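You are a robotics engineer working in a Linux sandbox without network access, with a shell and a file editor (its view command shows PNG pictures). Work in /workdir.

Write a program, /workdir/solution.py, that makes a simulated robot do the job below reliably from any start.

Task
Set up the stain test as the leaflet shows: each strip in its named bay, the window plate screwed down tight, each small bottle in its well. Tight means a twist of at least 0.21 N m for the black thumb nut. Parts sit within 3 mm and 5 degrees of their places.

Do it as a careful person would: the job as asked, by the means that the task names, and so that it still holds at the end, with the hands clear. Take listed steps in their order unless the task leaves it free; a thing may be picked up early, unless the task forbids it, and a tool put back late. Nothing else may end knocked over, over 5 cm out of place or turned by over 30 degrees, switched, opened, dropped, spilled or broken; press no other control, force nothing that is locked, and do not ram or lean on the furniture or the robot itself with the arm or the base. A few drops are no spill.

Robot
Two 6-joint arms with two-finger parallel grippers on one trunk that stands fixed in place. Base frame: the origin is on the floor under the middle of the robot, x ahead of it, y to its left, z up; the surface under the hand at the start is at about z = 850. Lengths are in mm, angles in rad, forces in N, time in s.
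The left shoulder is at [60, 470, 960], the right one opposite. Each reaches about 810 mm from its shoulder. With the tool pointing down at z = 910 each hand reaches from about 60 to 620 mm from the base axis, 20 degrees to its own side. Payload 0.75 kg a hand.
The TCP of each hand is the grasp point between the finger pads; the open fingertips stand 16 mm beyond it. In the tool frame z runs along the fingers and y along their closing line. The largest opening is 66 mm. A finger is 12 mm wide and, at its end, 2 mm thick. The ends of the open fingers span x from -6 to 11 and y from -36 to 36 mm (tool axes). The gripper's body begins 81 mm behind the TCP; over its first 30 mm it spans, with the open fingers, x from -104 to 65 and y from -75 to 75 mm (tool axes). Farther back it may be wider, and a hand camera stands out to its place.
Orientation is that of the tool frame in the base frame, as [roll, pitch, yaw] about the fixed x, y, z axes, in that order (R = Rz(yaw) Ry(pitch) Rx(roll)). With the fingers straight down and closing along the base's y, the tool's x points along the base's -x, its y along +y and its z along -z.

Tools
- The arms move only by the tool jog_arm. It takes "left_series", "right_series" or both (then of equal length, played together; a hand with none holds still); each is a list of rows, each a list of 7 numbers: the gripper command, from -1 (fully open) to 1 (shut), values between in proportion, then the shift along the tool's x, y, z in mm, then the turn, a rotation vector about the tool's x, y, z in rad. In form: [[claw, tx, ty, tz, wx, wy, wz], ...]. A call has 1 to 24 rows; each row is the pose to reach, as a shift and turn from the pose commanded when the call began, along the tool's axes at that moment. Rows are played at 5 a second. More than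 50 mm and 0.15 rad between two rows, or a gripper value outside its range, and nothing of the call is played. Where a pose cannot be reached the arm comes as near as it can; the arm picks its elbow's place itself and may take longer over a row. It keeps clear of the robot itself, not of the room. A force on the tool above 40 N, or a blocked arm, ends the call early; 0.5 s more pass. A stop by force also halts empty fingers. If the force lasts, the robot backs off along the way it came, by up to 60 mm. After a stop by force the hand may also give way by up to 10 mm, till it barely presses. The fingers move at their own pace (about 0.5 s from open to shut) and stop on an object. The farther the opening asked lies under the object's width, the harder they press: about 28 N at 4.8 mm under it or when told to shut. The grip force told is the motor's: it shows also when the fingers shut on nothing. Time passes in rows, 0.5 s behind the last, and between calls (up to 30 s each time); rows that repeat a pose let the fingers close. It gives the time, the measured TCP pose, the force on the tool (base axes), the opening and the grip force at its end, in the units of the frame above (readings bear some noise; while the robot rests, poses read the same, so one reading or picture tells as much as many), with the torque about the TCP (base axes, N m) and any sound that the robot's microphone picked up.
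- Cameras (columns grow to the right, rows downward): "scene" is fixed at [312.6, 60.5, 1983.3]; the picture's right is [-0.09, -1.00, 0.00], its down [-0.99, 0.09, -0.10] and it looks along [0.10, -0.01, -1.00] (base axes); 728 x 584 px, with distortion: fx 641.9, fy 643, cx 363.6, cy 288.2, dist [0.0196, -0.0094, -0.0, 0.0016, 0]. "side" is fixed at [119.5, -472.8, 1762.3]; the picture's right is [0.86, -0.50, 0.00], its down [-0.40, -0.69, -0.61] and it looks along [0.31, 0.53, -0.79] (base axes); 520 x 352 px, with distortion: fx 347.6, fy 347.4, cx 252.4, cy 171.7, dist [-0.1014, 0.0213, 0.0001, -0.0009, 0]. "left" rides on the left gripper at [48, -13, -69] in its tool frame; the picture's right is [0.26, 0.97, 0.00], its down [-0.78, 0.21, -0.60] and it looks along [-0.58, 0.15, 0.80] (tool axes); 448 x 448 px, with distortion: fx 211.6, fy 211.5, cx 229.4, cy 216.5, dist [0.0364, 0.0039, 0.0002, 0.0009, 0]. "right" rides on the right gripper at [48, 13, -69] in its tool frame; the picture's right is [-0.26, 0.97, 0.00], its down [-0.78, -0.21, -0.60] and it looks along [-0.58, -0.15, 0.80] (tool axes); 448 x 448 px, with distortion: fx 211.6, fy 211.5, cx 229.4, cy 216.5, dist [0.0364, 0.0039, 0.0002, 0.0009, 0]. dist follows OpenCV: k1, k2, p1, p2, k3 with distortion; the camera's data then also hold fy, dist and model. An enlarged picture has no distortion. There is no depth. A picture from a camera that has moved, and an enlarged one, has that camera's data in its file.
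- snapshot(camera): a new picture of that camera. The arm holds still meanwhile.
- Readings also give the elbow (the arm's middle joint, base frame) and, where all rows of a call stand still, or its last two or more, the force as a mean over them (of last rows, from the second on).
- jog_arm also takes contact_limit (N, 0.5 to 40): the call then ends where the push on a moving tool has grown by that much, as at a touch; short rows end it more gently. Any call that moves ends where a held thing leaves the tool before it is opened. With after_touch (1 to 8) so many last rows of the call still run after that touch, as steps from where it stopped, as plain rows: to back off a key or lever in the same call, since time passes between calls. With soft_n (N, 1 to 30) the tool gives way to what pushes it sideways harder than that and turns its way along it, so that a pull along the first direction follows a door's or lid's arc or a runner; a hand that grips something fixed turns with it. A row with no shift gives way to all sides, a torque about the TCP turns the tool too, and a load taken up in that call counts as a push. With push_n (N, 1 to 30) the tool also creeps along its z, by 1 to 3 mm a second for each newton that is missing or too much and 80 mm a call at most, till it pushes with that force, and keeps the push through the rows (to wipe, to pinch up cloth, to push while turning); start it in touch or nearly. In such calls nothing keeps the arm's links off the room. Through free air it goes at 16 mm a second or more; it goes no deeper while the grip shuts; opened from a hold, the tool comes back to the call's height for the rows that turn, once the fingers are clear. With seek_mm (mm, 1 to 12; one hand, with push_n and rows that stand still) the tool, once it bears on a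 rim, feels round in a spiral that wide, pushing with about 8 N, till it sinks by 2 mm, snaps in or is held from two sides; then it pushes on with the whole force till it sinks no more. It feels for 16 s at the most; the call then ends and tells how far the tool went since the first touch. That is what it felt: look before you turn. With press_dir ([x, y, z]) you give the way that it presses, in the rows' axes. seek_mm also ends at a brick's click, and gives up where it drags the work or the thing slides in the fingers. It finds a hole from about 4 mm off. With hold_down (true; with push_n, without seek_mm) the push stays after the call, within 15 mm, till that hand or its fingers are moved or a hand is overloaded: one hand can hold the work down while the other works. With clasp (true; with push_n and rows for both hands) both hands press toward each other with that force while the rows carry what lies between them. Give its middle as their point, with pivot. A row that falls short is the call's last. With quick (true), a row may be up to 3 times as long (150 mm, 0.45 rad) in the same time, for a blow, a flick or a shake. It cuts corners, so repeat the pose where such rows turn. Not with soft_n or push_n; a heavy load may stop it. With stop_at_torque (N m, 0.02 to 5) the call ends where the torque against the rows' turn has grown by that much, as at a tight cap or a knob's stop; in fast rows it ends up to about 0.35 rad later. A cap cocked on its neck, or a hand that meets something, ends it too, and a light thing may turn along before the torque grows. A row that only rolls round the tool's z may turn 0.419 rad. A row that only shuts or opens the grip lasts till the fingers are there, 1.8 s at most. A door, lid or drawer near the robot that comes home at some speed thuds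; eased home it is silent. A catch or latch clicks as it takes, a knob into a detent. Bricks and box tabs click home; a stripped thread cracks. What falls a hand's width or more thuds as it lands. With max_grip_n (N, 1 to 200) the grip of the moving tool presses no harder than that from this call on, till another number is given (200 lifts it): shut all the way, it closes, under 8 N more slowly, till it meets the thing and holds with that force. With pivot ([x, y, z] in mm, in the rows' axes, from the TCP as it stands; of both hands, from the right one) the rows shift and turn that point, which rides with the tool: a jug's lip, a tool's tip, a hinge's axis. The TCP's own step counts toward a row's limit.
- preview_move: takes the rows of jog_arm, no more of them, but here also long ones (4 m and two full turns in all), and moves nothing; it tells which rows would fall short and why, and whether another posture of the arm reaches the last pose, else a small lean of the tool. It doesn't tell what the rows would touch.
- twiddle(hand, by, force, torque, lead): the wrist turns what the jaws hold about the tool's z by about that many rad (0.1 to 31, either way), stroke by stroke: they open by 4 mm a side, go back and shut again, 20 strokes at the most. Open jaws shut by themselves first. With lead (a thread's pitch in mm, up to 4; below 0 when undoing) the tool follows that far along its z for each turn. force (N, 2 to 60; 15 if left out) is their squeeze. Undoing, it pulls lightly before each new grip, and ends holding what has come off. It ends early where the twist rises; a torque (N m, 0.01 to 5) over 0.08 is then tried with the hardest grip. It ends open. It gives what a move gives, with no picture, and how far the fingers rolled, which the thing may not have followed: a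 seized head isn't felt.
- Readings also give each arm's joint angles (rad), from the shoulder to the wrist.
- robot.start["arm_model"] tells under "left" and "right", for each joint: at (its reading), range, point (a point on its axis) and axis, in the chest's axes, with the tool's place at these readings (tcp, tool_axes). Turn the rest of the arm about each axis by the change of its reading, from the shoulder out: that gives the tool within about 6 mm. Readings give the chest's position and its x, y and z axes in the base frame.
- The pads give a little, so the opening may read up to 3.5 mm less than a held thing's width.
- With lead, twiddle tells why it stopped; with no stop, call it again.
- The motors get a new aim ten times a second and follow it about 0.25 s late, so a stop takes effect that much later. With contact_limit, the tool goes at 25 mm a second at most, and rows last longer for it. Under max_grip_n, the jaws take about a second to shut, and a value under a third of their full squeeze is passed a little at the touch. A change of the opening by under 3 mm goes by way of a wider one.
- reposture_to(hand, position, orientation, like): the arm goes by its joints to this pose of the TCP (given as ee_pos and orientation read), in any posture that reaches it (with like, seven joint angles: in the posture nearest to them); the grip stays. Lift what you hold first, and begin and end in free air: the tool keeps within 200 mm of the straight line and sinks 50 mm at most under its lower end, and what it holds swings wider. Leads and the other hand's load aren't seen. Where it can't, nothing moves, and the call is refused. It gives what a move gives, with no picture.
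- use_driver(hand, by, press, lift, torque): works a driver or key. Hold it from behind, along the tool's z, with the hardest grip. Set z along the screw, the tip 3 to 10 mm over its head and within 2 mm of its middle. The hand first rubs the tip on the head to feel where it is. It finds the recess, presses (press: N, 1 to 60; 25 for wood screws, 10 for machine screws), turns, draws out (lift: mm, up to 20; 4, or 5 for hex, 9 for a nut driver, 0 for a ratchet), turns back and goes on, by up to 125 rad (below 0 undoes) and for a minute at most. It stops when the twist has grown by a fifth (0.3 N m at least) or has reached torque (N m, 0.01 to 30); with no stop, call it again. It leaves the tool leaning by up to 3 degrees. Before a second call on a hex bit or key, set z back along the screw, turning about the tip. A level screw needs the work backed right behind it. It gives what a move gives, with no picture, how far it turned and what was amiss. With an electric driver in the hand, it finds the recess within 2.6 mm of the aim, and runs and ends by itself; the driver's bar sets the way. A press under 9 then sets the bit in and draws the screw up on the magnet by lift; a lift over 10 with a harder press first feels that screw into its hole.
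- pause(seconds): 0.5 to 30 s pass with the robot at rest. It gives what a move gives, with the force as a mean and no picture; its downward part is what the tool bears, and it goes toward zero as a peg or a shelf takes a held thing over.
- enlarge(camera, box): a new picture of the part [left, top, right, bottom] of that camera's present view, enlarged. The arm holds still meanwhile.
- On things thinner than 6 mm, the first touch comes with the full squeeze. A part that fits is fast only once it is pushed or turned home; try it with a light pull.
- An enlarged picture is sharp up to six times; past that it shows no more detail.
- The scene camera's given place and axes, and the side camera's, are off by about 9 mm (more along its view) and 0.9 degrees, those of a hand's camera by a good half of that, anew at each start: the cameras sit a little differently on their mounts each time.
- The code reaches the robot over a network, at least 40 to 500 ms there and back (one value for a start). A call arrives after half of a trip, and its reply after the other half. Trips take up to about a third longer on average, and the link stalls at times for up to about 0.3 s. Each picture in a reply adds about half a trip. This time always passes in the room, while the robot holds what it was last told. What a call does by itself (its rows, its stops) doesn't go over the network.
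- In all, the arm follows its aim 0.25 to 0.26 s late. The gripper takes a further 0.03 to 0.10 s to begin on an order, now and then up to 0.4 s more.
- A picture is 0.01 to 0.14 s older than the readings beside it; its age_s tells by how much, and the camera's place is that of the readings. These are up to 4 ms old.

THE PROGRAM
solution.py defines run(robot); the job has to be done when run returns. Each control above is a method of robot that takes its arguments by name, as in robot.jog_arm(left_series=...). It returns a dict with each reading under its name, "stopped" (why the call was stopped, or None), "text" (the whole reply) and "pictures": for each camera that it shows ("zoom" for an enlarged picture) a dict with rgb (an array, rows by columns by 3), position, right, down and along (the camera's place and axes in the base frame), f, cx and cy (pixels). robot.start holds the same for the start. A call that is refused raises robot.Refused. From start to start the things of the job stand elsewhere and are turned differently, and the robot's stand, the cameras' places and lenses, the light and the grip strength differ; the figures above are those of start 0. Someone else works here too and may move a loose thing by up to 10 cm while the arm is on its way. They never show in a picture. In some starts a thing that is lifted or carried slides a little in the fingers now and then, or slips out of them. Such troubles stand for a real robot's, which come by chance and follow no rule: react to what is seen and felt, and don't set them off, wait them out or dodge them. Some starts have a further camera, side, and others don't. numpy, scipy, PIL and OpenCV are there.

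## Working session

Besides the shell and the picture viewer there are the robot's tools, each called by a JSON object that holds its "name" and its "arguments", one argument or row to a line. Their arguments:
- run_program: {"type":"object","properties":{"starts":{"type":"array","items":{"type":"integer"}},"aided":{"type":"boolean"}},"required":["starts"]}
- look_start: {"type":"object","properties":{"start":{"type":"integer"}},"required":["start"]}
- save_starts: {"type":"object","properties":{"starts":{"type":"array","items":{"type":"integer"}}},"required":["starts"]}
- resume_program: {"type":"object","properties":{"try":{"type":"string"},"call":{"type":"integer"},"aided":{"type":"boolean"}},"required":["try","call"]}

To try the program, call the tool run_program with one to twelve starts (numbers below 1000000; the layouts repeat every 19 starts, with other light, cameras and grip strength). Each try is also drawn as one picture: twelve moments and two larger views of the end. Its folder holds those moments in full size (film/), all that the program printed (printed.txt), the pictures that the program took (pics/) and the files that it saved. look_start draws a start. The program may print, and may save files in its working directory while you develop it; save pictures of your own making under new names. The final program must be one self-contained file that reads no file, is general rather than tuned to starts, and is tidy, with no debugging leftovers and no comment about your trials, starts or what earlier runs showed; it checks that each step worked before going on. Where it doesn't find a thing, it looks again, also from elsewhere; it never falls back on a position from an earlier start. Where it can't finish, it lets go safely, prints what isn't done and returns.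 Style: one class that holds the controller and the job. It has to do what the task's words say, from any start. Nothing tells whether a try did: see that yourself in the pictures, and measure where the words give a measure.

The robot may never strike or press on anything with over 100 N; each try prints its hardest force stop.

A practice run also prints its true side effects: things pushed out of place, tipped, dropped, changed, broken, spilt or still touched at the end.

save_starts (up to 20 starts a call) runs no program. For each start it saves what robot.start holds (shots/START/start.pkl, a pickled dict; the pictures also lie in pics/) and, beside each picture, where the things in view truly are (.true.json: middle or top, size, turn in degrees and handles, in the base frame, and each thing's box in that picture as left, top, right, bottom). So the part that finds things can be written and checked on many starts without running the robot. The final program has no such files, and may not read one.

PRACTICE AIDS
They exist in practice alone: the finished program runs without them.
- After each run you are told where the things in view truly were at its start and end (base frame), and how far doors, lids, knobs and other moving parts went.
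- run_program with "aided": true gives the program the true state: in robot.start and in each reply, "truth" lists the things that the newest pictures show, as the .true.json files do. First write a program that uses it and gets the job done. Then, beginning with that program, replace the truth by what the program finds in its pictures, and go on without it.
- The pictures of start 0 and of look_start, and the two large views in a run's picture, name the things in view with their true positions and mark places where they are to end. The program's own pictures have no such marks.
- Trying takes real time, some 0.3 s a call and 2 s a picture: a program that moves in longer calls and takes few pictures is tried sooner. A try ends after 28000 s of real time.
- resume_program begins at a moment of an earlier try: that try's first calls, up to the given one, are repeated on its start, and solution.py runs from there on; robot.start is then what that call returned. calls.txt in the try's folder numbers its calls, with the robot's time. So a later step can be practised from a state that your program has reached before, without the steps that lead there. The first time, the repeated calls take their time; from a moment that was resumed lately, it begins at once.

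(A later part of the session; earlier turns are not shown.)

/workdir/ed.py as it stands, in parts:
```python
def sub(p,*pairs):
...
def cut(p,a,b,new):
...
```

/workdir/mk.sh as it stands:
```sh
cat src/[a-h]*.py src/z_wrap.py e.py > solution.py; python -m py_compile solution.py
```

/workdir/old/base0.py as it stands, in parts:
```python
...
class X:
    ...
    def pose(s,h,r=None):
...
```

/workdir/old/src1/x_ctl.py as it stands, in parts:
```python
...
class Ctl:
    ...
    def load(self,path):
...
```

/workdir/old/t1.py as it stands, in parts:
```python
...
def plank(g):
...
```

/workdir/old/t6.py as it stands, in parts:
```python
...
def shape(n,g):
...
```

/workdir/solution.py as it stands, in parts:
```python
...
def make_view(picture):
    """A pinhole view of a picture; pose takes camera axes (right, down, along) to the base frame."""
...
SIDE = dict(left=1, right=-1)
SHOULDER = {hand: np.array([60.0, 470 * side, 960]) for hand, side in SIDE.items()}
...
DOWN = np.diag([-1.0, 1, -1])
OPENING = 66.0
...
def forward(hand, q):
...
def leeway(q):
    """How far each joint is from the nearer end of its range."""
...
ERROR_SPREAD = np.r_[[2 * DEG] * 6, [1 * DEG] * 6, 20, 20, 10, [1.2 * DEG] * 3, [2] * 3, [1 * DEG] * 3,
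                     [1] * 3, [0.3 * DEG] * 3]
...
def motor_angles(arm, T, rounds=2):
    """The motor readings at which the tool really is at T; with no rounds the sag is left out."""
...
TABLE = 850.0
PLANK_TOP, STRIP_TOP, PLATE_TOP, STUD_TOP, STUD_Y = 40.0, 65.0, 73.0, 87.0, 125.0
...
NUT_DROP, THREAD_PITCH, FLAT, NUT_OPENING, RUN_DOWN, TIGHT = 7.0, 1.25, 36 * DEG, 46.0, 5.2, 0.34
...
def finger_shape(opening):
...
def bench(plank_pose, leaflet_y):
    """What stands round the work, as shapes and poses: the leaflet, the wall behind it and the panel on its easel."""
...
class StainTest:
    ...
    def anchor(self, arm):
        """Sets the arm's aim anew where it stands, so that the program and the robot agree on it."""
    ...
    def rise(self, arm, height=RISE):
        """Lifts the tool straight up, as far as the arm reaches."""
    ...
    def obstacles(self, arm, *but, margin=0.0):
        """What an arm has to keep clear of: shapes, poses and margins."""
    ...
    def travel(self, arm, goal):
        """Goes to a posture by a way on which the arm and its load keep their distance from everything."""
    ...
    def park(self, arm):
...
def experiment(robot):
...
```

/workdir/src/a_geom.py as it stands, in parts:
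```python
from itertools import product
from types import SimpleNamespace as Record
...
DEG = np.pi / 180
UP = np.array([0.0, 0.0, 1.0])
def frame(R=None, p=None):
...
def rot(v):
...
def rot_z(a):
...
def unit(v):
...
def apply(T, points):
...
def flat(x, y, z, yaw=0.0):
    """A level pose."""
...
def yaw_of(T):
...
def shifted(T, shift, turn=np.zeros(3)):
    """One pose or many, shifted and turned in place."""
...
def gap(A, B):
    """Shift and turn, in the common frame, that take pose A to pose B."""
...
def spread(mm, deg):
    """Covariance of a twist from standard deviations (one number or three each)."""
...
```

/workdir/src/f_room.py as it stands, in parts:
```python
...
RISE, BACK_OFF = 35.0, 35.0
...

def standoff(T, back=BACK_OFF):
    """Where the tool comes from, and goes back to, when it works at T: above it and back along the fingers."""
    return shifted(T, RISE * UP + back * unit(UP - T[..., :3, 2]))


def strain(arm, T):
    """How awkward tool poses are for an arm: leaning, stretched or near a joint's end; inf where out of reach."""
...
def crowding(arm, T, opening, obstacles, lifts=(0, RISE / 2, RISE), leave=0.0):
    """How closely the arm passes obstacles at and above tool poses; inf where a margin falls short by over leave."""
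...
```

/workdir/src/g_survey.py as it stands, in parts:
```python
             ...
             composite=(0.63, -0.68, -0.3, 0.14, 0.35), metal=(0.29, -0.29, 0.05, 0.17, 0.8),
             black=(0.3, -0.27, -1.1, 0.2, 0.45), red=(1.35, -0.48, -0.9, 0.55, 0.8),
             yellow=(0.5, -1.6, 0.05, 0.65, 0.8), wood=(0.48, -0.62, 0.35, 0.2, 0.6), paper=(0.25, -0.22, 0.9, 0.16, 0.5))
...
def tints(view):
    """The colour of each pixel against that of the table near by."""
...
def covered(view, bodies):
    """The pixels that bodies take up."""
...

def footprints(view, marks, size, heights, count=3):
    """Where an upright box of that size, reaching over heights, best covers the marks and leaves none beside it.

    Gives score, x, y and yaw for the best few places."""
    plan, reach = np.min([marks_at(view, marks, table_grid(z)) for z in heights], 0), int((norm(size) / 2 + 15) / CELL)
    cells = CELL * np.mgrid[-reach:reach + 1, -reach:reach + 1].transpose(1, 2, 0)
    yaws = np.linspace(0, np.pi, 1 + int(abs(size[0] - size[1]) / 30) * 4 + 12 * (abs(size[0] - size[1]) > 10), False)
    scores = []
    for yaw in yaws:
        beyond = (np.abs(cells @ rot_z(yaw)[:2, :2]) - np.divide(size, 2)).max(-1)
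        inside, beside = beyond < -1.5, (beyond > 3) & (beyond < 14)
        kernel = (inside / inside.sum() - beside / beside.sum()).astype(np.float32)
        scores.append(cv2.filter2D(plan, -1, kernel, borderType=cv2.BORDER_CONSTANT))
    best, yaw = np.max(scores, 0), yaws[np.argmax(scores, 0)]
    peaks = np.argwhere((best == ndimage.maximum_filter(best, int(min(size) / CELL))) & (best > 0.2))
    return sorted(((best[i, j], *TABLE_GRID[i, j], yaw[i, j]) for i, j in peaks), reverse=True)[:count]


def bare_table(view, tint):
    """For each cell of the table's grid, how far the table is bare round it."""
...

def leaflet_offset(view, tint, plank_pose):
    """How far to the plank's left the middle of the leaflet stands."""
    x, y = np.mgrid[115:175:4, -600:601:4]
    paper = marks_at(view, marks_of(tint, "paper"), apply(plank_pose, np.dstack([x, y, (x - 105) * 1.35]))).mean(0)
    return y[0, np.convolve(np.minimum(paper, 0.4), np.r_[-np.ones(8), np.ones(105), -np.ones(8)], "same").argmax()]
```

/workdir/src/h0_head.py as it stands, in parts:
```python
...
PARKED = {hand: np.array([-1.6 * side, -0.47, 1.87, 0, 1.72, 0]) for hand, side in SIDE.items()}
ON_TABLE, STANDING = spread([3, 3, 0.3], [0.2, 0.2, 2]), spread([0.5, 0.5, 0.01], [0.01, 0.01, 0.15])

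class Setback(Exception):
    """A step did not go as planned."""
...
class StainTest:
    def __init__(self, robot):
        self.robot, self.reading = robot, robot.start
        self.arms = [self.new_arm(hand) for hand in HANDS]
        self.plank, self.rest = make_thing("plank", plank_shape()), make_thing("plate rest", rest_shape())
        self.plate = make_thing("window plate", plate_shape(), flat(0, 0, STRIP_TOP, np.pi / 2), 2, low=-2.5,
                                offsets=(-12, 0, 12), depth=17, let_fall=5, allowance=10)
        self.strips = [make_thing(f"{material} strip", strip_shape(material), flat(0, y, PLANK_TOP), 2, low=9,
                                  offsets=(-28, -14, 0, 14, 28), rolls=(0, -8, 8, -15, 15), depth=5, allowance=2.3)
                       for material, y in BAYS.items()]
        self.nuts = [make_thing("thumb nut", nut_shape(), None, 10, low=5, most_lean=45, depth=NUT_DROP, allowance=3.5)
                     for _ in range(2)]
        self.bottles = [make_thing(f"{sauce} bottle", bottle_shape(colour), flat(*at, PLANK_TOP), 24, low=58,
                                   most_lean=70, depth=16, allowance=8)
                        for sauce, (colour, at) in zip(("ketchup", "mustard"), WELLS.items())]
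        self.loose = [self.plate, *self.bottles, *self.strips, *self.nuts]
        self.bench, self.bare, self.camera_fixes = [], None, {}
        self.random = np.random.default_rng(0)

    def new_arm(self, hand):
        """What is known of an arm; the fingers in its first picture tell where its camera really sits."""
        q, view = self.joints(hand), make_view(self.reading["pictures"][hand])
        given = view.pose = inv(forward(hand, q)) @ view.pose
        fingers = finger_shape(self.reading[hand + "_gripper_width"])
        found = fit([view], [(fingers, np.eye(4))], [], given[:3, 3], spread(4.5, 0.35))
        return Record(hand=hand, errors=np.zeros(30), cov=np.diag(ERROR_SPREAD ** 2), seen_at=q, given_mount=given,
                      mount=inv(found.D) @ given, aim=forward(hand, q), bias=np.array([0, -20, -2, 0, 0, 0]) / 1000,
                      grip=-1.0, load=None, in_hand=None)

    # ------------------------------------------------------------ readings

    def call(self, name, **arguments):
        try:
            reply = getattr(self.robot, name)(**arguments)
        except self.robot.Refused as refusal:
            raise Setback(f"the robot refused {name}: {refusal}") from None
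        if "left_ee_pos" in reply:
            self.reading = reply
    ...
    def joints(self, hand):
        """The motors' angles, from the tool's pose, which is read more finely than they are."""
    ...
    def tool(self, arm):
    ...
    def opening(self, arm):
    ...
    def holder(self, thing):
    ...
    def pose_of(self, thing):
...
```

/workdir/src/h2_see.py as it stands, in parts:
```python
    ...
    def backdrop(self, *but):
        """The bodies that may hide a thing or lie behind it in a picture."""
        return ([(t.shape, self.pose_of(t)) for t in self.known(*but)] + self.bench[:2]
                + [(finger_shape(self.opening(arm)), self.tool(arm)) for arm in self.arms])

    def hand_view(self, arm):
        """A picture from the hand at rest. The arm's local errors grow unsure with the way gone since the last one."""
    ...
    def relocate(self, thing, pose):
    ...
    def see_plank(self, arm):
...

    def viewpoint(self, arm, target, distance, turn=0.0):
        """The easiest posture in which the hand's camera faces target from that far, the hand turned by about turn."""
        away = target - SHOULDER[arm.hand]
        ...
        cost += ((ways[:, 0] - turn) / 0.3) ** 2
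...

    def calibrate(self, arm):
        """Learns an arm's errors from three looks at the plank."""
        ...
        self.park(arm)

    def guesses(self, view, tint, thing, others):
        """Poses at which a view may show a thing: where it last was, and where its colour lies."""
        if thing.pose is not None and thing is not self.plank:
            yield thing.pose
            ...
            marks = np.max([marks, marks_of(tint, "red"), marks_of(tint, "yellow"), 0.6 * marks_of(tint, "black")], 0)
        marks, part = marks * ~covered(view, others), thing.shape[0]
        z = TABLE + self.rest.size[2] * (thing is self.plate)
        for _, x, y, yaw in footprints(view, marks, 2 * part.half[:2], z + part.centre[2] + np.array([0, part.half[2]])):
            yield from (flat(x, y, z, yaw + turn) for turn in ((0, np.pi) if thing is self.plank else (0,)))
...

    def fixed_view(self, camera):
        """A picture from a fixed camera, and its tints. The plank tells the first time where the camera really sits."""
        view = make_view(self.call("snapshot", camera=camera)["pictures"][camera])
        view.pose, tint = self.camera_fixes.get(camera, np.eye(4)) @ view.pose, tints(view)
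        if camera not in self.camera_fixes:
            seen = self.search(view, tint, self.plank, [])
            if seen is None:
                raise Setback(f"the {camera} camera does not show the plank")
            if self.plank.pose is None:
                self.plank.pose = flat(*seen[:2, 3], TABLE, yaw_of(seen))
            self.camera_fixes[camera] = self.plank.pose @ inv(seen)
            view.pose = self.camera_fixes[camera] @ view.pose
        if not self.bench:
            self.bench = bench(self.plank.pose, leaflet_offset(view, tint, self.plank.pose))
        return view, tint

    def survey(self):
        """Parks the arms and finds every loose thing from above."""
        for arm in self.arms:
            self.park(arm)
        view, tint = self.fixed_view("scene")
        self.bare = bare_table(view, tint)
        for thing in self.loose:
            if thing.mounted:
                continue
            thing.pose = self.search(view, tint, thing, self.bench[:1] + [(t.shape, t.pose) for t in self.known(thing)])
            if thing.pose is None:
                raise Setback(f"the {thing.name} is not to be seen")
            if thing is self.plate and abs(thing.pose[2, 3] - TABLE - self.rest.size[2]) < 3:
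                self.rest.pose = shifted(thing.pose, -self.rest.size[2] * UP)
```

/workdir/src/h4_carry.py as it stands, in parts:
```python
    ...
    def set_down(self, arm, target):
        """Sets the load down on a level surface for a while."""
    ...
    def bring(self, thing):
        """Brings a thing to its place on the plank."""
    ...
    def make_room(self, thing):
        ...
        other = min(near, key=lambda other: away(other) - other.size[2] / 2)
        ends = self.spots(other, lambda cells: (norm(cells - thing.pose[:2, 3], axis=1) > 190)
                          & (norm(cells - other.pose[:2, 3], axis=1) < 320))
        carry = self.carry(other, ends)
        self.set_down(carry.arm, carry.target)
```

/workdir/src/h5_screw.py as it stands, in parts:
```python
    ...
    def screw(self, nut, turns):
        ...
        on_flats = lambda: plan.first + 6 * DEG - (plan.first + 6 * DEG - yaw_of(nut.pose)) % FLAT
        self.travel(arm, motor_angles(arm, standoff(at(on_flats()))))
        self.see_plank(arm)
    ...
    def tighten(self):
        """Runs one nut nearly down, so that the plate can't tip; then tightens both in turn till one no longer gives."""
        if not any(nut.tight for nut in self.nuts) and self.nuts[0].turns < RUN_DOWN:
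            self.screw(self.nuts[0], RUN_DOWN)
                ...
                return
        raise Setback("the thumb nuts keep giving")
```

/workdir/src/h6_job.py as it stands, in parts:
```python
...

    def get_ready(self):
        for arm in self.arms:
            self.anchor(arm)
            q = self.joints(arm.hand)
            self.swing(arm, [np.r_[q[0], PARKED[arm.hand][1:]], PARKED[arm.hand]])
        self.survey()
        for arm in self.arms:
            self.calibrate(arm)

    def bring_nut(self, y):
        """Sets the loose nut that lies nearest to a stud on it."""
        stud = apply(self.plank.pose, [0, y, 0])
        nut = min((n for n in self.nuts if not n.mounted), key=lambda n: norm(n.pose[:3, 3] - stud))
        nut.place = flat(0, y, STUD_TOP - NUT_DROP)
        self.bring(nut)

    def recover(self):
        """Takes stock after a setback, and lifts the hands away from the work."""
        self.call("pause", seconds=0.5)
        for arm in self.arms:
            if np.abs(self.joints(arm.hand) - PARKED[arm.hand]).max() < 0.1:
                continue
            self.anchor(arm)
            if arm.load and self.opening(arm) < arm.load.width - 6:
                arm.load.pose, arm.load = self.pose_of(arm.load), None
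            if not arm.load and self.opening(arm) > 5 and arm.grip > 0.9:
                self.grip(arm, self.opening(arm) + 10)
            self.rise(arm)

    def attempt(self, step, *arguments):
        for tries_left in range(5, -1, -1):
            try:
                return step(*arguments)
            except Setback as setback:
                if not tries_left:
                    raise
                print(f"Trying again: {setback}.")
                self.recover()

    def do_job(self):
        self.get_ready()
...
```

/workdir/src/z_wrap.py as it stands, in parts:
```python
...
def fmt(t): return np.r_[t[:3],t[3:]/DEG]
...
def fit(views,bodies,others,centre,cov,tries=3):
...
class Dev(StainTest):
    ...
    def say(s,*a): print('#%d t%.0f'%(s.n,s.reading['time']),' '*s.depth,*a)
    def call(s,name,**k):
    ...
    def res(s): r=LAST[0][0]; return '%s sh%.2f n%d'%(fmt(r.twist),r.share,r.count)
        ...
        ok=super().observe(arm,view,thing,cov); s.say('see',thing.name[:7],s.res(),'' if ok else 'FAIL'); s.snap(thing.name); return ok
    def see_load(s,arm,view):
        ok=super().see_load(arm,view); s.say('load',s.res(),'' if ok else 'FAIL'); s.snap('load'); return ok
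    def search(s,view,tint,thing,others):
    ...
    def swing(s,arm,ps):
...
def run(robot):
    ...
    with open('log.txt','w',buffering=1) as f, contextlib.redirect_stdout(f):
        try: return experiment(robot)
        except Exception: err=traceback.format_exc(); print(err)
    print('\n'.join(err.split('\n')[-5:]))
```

```bash
cd /workdir && . ./env.sh && python - <<'E'
from ed import *
# mount fit
cut('h0_head.py','    def new_arm(','    # ------------------------------------------------------------ readings','''    def new_arm(self, hand):
        T = forward(hand, self.joints(hand))
        mount = inv(T) @ make_view(self.reading["pictures"][hand]).pose
        return Record(hand=hand, errors=np.zeros(30), cov=np.diag(ERROR_SPREAD ** 2), seen_at=self.joints(hand),
                      given_mount=mount, mount=mount, aim=T, bias=np.array([0, -20, -2, 0, 0, 0]) / 1000,
                      grip=-1.0, load=None, in_hand=None, calibrated=False)

''')
sub('h0_head.py','''ON_TABLE, STANDING = spread([3, 3, 0.3], [0.2, 0.2, 2]), spread(''','STANDING = spread(',
'''        self.bench, self.bare, self.camera_fixes = [], None, {}
''','''        self.bench, self.bare, self.camera_fixes, self.screwed_down = [], None, {}, False
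''')
cut('h2_see.py','    def calibrate(','    def guesses(','''    def see_fingers(self, arm):
        """Learns from the fingers in its picture where the hand's camera really sits."""
        view, fingers = self.hand_view(arm), finger_shape(self.opening(arm))
        best, most = None, 0.75
        for depth in (0, 6, -6, 12, -12, 18, -18):
            view.pose = arm.given_mount @ flat(0, 0, depth)
            found = fit([view], [(fingers, np.eye(4))], [], view.pose[:3, 3], spread(4.5, 0.35))
            if found.share > most:
                best, most = inv(found.D) @ view.pose, found.share
            if most > 0.9:
                break
        if best is None:
            raise Setback(f"the {arm.hand} camera does not show the fingers clearly")
        arm.mount = best

    def calibrate(self, arm):
        """Learns an arm's errors from three looks at the plank."""
        for y, distance, turn in ((110, 320, self.random.uniform(-0.2, 0.2)), (60, 230, 0.6), (130, 190, -0.6)):
            self.look_at(arm, apply(self.plank.pose, [0, SIDE[arm.hand] * y, PLANK_TOP]), distance, turn)
            if arm.mount is arm.given_mount:
                self.see_fingers(arm)
            self.see_plank(arm)
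        arm.calibrated = True
        self.park(arm)

''')
cut('h2_see.py','    def viewpoint(','    def see_fingers(','''    def look_at(self, arm, target, distance, turn=0.0):
        """Brings the hand's camera to face target from that far or farther, the hand turned by about turn."""
        away = target - SHOULDER[arm.hand]
        ways = np.array(list(product(np.arange(-45, 46, 15), np.arange(-20, 31, 10)))) * DEG
        T = np.array([frame(rot_z(np.arctan2(away[1], away[0]) + yaw) @ rot([0, -lean, 0]) @ DOWN) for yaw, lean in ways])
        for distance in np.arange(distance, 450, 40):
            poses = shifted(T, target - T[:, :3, :3] @ apply(arm.mount, [0, 0, distance]))
            cost = strain(arm, poses) + crowding(arm, poses, OPENING, self.obstacles(arm, margin=distance / 10), [0])
            if np.isfinite(cost.min()):
                return self.travel(arm, motor_angles(arm, poses[(cost + ((ways[:, 0] - turn) / 0.3) ** 2).argmin()]))
        raise Setback(f"the {arm.hand} hand can't get a view")

''')
sub('g_survey.py','black=(0.3, -0.27, -1.1, 0.2, 0.45)','black=(0.28, -0.25, -1.05, 0.2, 0.55)',
'def footprints(view, marks, size, heights, count=3):','def footprints(view, marks, size, heights, table, count=4):',
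'best, yaw = np.max(scores, 0), yaws','best, yaw = np.max(scores, 0) * table, yaws',
'''Where an upright box of that size, reaching over heights, best covers''','''Where on the table an upright box of that size, reaching over heights, best covers''',
'''def leaflet_offset(''','''def table_top(bare):
    """The cells of the grid that lie on the table, bare or not."""
    top = np.zeros(bare.shape, np.uint8)
    cv2.fillConvexPoly(top, cv2.convexHull(np.argwhere(bare > 15)[:, ::-1].astype(np.int32)), 1)
    return ndimage.binary_dilation(top, iterations=5)


def leaflet_offset(''')
cut('h2_see.py','    def fixed_view(',None,'''    def fixed_view(self, camera):
        """A picture from a fixed camera, and its tints. The plank tells the first time where the camera really sits."""
        view = make_view(self.call("snapshot", camera=camera)["pictures"][camera])
        view.pose, tint = self.camera_fixes.get(camera, np.eye(4)) @ view.pose, tints(view)
        if self.bare is None:
            self.bare = bare_table(view, tint)
        if camera not in self.camera_fixes:
            seen = self.search(view, tint, self.plank, [])
            if seen is None:
                raise Setback(f"the {camera} camera does not show the plank")
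            if self.plank.pose is None:
                self.plank.pose = flat(*seen[:2, 3], TABLE, yaw_of(seen))
            self.camera_fixes[camera] = self.plank.pose @ inv(seen)
            view.pose = self.camera_fixes[camera] @ view.pose
        if not self.bench:
            self.bench = bench(self.plank.pose, leaflet_offset(view, tint, self.plank.pose))
        return view, tint

    def other_views(self):
        """Pictures of the table from elsewhere than above: from the side, if there is such a camera, and from the hands."""
        if "side" in self.robot.start["pictures"]:
            yield self.fixed_view("side")
        for arm in self.arms:
            for x, y in ((-60, 130), (-60, 400), (100, 350)):
                self.look_at(arm, apply(self.plank.pose, [x, SIDE[arm.hand] * y, 0]), 370)
                view = self.hand_view(arm)
                yield view, tints(view)
            self.park(arm)

    def survey(self):
        """Parks the arms and finds the plank and every loose thing from above, or else from elsewhere."""
        for arm in self.arms:
            self.park(arm)
        view, tint = self.fixed_view("scene")
        self.bare = bare_table(view, tint)
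        seen = self.search(view, tint, self.plank, [(t.shape, t.pose) for t in self.loose if t.mounted])
        if seen is not None and norm((seen - self.plank.pose)[:2, 3]) + 200 * abs(yaw_of(seen @ inv(self.plank.pose))) > 9:
            self.relocate(self.plank, flat(*seen[:2, 3], TABLE, yaw_of(seen)))
        missing = [thing for thing in self.loose if not thing.mounted and not self.find(view, tint, thing)]
        for view, tint in self.other_views() if missing else ():
            missing = [thing for thing in missing if not self.find(view, tint, thing)]
            if not missing:
                break
        if missing:
            raise Setback(f"the {missing[0].name} is not to be seen")

    def find(self, view, tint, thing):
        thing.pose = self.search(view, tint, thing, self.backdrop(thing))
        if thing is self.plate and thing.pose is not None and abs(thing.pose[2, 3] - TABLE - self.rest.size[2]) < 3:
            self.rest.pose = shifted(thing.pose, -self.rest.size[2] * UP)
        return thing.pose is not None
''')
sub('h2_see.py','if thing.pose is not None and thing is not self.plank:','if thing.pose is not None:',
'''        marks, part = marks * ~covered(view, others), thing.shape[0]
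''','''        else:
            marks = marks * ~covered(view, others)
        part = thing.shape[0]
''',
'z + part.centre[2] + np.array([0, part.half[2]])):','z + part.centre[2] + np.array([0, part.half[2]]), table_top(self.bare)):',
'+ self.bench[:2]','+ self.bench[:1]')
sub('f_room.py','''def standoff(T, back=BACK_OFF):
    """Where the tool comes from, and goes back to, when it works at T: above it and back along the fingers."""
    return shifted(T, RISE * UP + back * unit(UP - T[..., :3, 2]))
''','''def standoff(arm, T, back=BACK_OFF):
    """Where the tool comes from, and goes back to, when it works at T: above it, back along the fingers, in reach."""
    T = shifted(T, RISE * UP + back * unit(UP - T[:3, 2]))
    poses = np.array([shifted(T, way * unit((SHOULDER[arm.hand] - T[:3, 3]) * [1, 1, 0])) for way in range(0, 80, 4)])
    return poses[(leeway(motor_angles(arm, poses))[:, 2] > 0.15).argmax()]
''')
s=open('src/h4_carry.py').read().replace('standoff(','standoff(arm, '); open('src/h4_carry.py','w').write(s)
s=open('src/h5_screw.py').read().replace('standoff(','standoff(arm, '); open('src/h5_screw.py','w').write(s)
sub('h4_carry.py','''        ends = self.spots(other, lambda cells: (norm(cells - thing.pose[:2, 3], axis=1) > 190)
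                          & (norm(cells - other.pose[:2, 3], axis=1) < 320))
        carry = self.carry(other, ends)
''','''        ends = self.spots(other, lambda cells: norm(cells - thing.pose[:2, 3], axis=1) > 190)
        ends.sort(key=lambda end: norm((end - other.pose)[:2, 3]))
        carry = self.carry(other, ends[:1200 // len(other.variants)])
''')
sub('h5_screw.py','''        """Runs one nut nearly down, so that the plate can't tip; then tightens both in turn till one no longer gives."""
''','''        """Runs one nut nearly down, so that the plate can't tip; then tightens both in turn till one no longer gives."""
''','''                return
        raise Setback("the thumb nuts keep giving")''','''                self.screwed_down = True
                return
        raise Setback("the thumb nuts keep giving")''')
cut('h6_job.py','    def get_ready(',None,'''    def get_ready(self):
        """Lifts the hands out of the way, finds the things and learns the arms' errors."""
        if self.plank.pose is None:
            for arm in self.arms:
                self.anchor(arm)
                self.swing(arm, [np.r_[self.joints(arm.hand)[0], PARKED[arm.hand][1:]], PARKED[arm.hand]])
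        self.survey()
        for arm in self.arms:
            if not arm.calibrated:
                self.calibrate(arm)

    def bring_nut(self):
        """Sets a loose nut on the nearest free stud."""
        taken = [nut.place[1, 3] for nut in self.nuts if nut.mounted]
        places = [flat(0, y, STUD_TOP - NUT_DROP) for y in (STUD_Y, -STUD_Y) if y not in taken]
        nuts = [nut for nut in self.nuts if self.holder(nut)] or [nut for nut in self.nuts if not nut.mounted]
        nut, place = min(product(nuts, places), key=lambda pair: norm((self.pose_of(pair[0]) - self.plank.pose @ pair[1])[:2, 3]))
        nut.place, nut.turns, nut.tight = place, 0.0, False
        self.bring(nut)

    def steps_left(self):
        """What is still to do, in the leaflet's order: the words for each step and the call that does it."""
        place = lambda things: [(f"the {t.name} is not in its place", partial(self.bring, t)) for t in things if not t.mounted]
        return ([("the hands are not calibrated", self.get_ready)] * (not all(arm.calibrated for arm in self.arms))
                + place([*self.strips, self.plate])
                + [("a thumb nut is not on its stud", self.bring_nut) for nut in self.nuts if not nut.mounted]
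                + [("the window plate is not screwed down tight", self.tighten)] * (not self.screwed_down)
                + place(self.bottles))

    def recover(self):
        """Takes stock after a setback, and lifts the hands away from the work."""
        self.call("pause", seconds=1.0)
        for arm in self.arms:
            if np.abs(self.joints(arm.hand) - PARKED[arm.hand]).max() < 0.1 or self.plank.pose is None:
                continue
            self.anchor(arm)
            if arm.load and self.opening(arm) < arm.load.width - 6:
                arm.load.pose, arm.load = self.pose_of(arm.load), None
            if not arm.load and arm.grip > 0.9:
                self.grip(arm, self.opening(arm) + 12)
            self.rise(arm)
        if not any(arm.load for arm in self.arms) and self.plank.pose is not None:
            self.survey()

    def withdraw(self):
        """Sets down whatever a hand still holds, and parks the arms."""
        for arm in self.arms:
            with suppress(Setback):
                if arm.load:
                    spots = self.spots(arm.load, lambda cells: norm(cells - self.tool(arm)[:2, 3], axis=1) < 300)
                    self.set_down(arm, self.carry(arm.load, spots).target)
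            with suppress(Setback):
                self.park(arm)

    def do_job(self):
        setbacks = Counter()
        while steps := self.steps_left():
            words, step = steps[0]
            try:
                step()
            except Setback as setback:
                setbacks[words] += 1
                if setbacks[words] > 7:
                    print(f"Giving up: {setback}.")
                    break
                print(f"Trying again: {setback}.")
                with suppress(Setback):
                    self.recover()
        self.withdraw()
        print("\\n".join(f"Not done: {words}." for words, _ in steps) or "The stain test is set up.")


def run(robot):
    StainTest(robot).do_job()
''')
sub('a_geom.py','from itertools import product','from collections import Counter\nfrom contextlib import suppress\nfrom functools import partial\nfrom itertools import product')
sub('z_wrap.py','''    def see_load(s''','''    def see_fingers(s,arm):
        super().see_fingers(arm); s.say('FINGERS',fmt(gap(arm.given_mount,arm.mount)),s.res())
    def see_load(s''','''    print('\\n'.join(err.split('\\n')[-5:]))''','''    print('\\n'.join(err.split('\\n')[-5:])[-300:])''',
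'''        try: return experiment(robot)
''','''        err=''
        try: experiment(robot)
''')
E
sed -n '/def guesses/,/def fixed_view/p' src/h2_see.py; cat t1.py; sh mk.sh; python -m pyflakes solution.py
```

```text
    def guesses(self, view, tint, thing, others):
        """Poses at which a view may show a thing: where it last was, and where its colour lies."""
        if thing.pose is not None:
            yield thing.pose
        marks = marks_of(tint, thing.material)
        if thing is self.plank:
            marks = np.max([marks, marks_of(tint, "red"), marks_of(tint, "yellow"), 0.6 * marks_of(tint, "black")], 0)
        else:
            marks = marks * ~covered(view, others)
        part = thing.shape[0]
        z = TABLE + self.rest.size[2] * (thing is self.plate)
        for _, x, y, yaw in footprints(view, marks, 2 * part.half[:2], z + part.centre[2] + np.array([0, part.half[2]]), table_top(self.bare)):
            yield from (flat(x, y, z, yaw + turn) for turn in ((0, np.pi) if thing is self.plank else (0,)))

    def search(self, view, tint, thing, others):
        """The pose that best explains a thing's colour and outline in a view, or None."""
        cov = spread([6, 6, 15], [0.7, 0.7, 4]) if thing is self.plank else spread([5, 5, 0.1], [0.1, 0.1, 6])
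        best, most = None, 0.55
        for pose in self.guesses(view, tint, thing, others):
            found = fit([view], [(thing.shape, pose)], others, pose[:3, 3], cov, tries=2)
            if found.share > most:
                best, most = found.D @ pose, found.share
            if most > 0.82:
                break
        return best

    def fixed_view(self, camera):
from dev import *
import sys
files=[(s,f'shots/{s}/pics/000_{sys.argv[1]}.png') for s in range(19)]
for s,f in files:
    T=truth(s); v=loadview(f); t0=time.time(); ti=tints(v)
    th=[make_thing('plank',plank_shape()),make_thing('plate',plate_shape())]+[make_thing(k,bottle_shape(k)) for k in WELLS]+[make_thing(k,strip_shape(k)) for k in BAYS]+[make_thing('nut%d'%i,nut_shape()) for i in (0,1)]
    known=[]; out=[]
    for t in th:
        m=marks_of(ti,t.material)
        if t.name=='plank': m=np.max([marks_of(ti,k) for k in('wood','red','yellow')]+[.6*marks_of(ti,'black')],0)
        m=m*~covered(v,known)
        z=TABLE+14*(t.name=='plate'); p=t.shape[0]
        c=footprints(v,m,2*p.half[:2],z+p.centre[2]+p.half[2]*np.array([-.8,.8]))
        best=None
        for sc,x,y,yaw in c:
            for flip in ((0,np.pi) if t.name=='plank' else (0,)):
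                P=flat(x,y,z,yaw+flip)
                r=fit([v],[(t.shape,P)],known,P[:3,3],spread([6,6,15],[.7,.7,4]) if t.name=='plank' else spread([5,5,.1],[.1,.1,6 if t.name not in WELLS else .1]),tries=2)
                if best is None or sc+r.share>best[0]+best[1]: best=(sc,r.share,r.D@P)
            if best[0]+best[1]>1.4: break
        if best is None: out.append(t.name[:4]+' ---'); continue
        P=best[2]
        if t.name=='plank':
            L=flat(*P[:2,3],TABLE,yaw_of(P)); v.pose=L@inv(P)@v.pose; P=L; W=T['plank']@inv(P); ly=leaflet_offset(v,ti,P); known+=bench(P,ly)[:1]; out.append('%d'%ly)
        if t.name=='plate': known.append((rest_shape(),shifted(P,[0,0,-14])))
        known.append((t.shape,P))
        e=min(norm((W@P)[:2,3]-T[k][:2,3]) for k in T if k[:4]==t.name[:4] and k[:5]==t.name[:5] or k[:3]==t.name[:3]=='nut') if t.name!='plank' else norm(P[:2,3]-T['plank'][:2,3])
        out.append('%s %d/%d:%.0f'%(t.name[:1],best[0]*10,best[1]*10,e))
    print(s,' | '.join(out),'%.1fs'%(time.time()-t0))
python3.13: No module named pyflakes
```

```bash
cd /workdir && wc -l src/*.py
```

```text
  111 src/a_geom.py
   91 src/b_shape.py
  243 src/c_vision.py
  108 src/d_arm.py
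  101 src/e_things.py
  104 src/f_room.py
   85 src/g_survey.py
   85 src/h0_head.py
  155 src/h1_move.py
  178 src/h2_see.py
   63 src/h3_plan.py
  172 src/h4_carry.py
   87 src/h5_screw.py
   76 src/h6_job.py
   88 src/z_wrap.py
 1747 total
```

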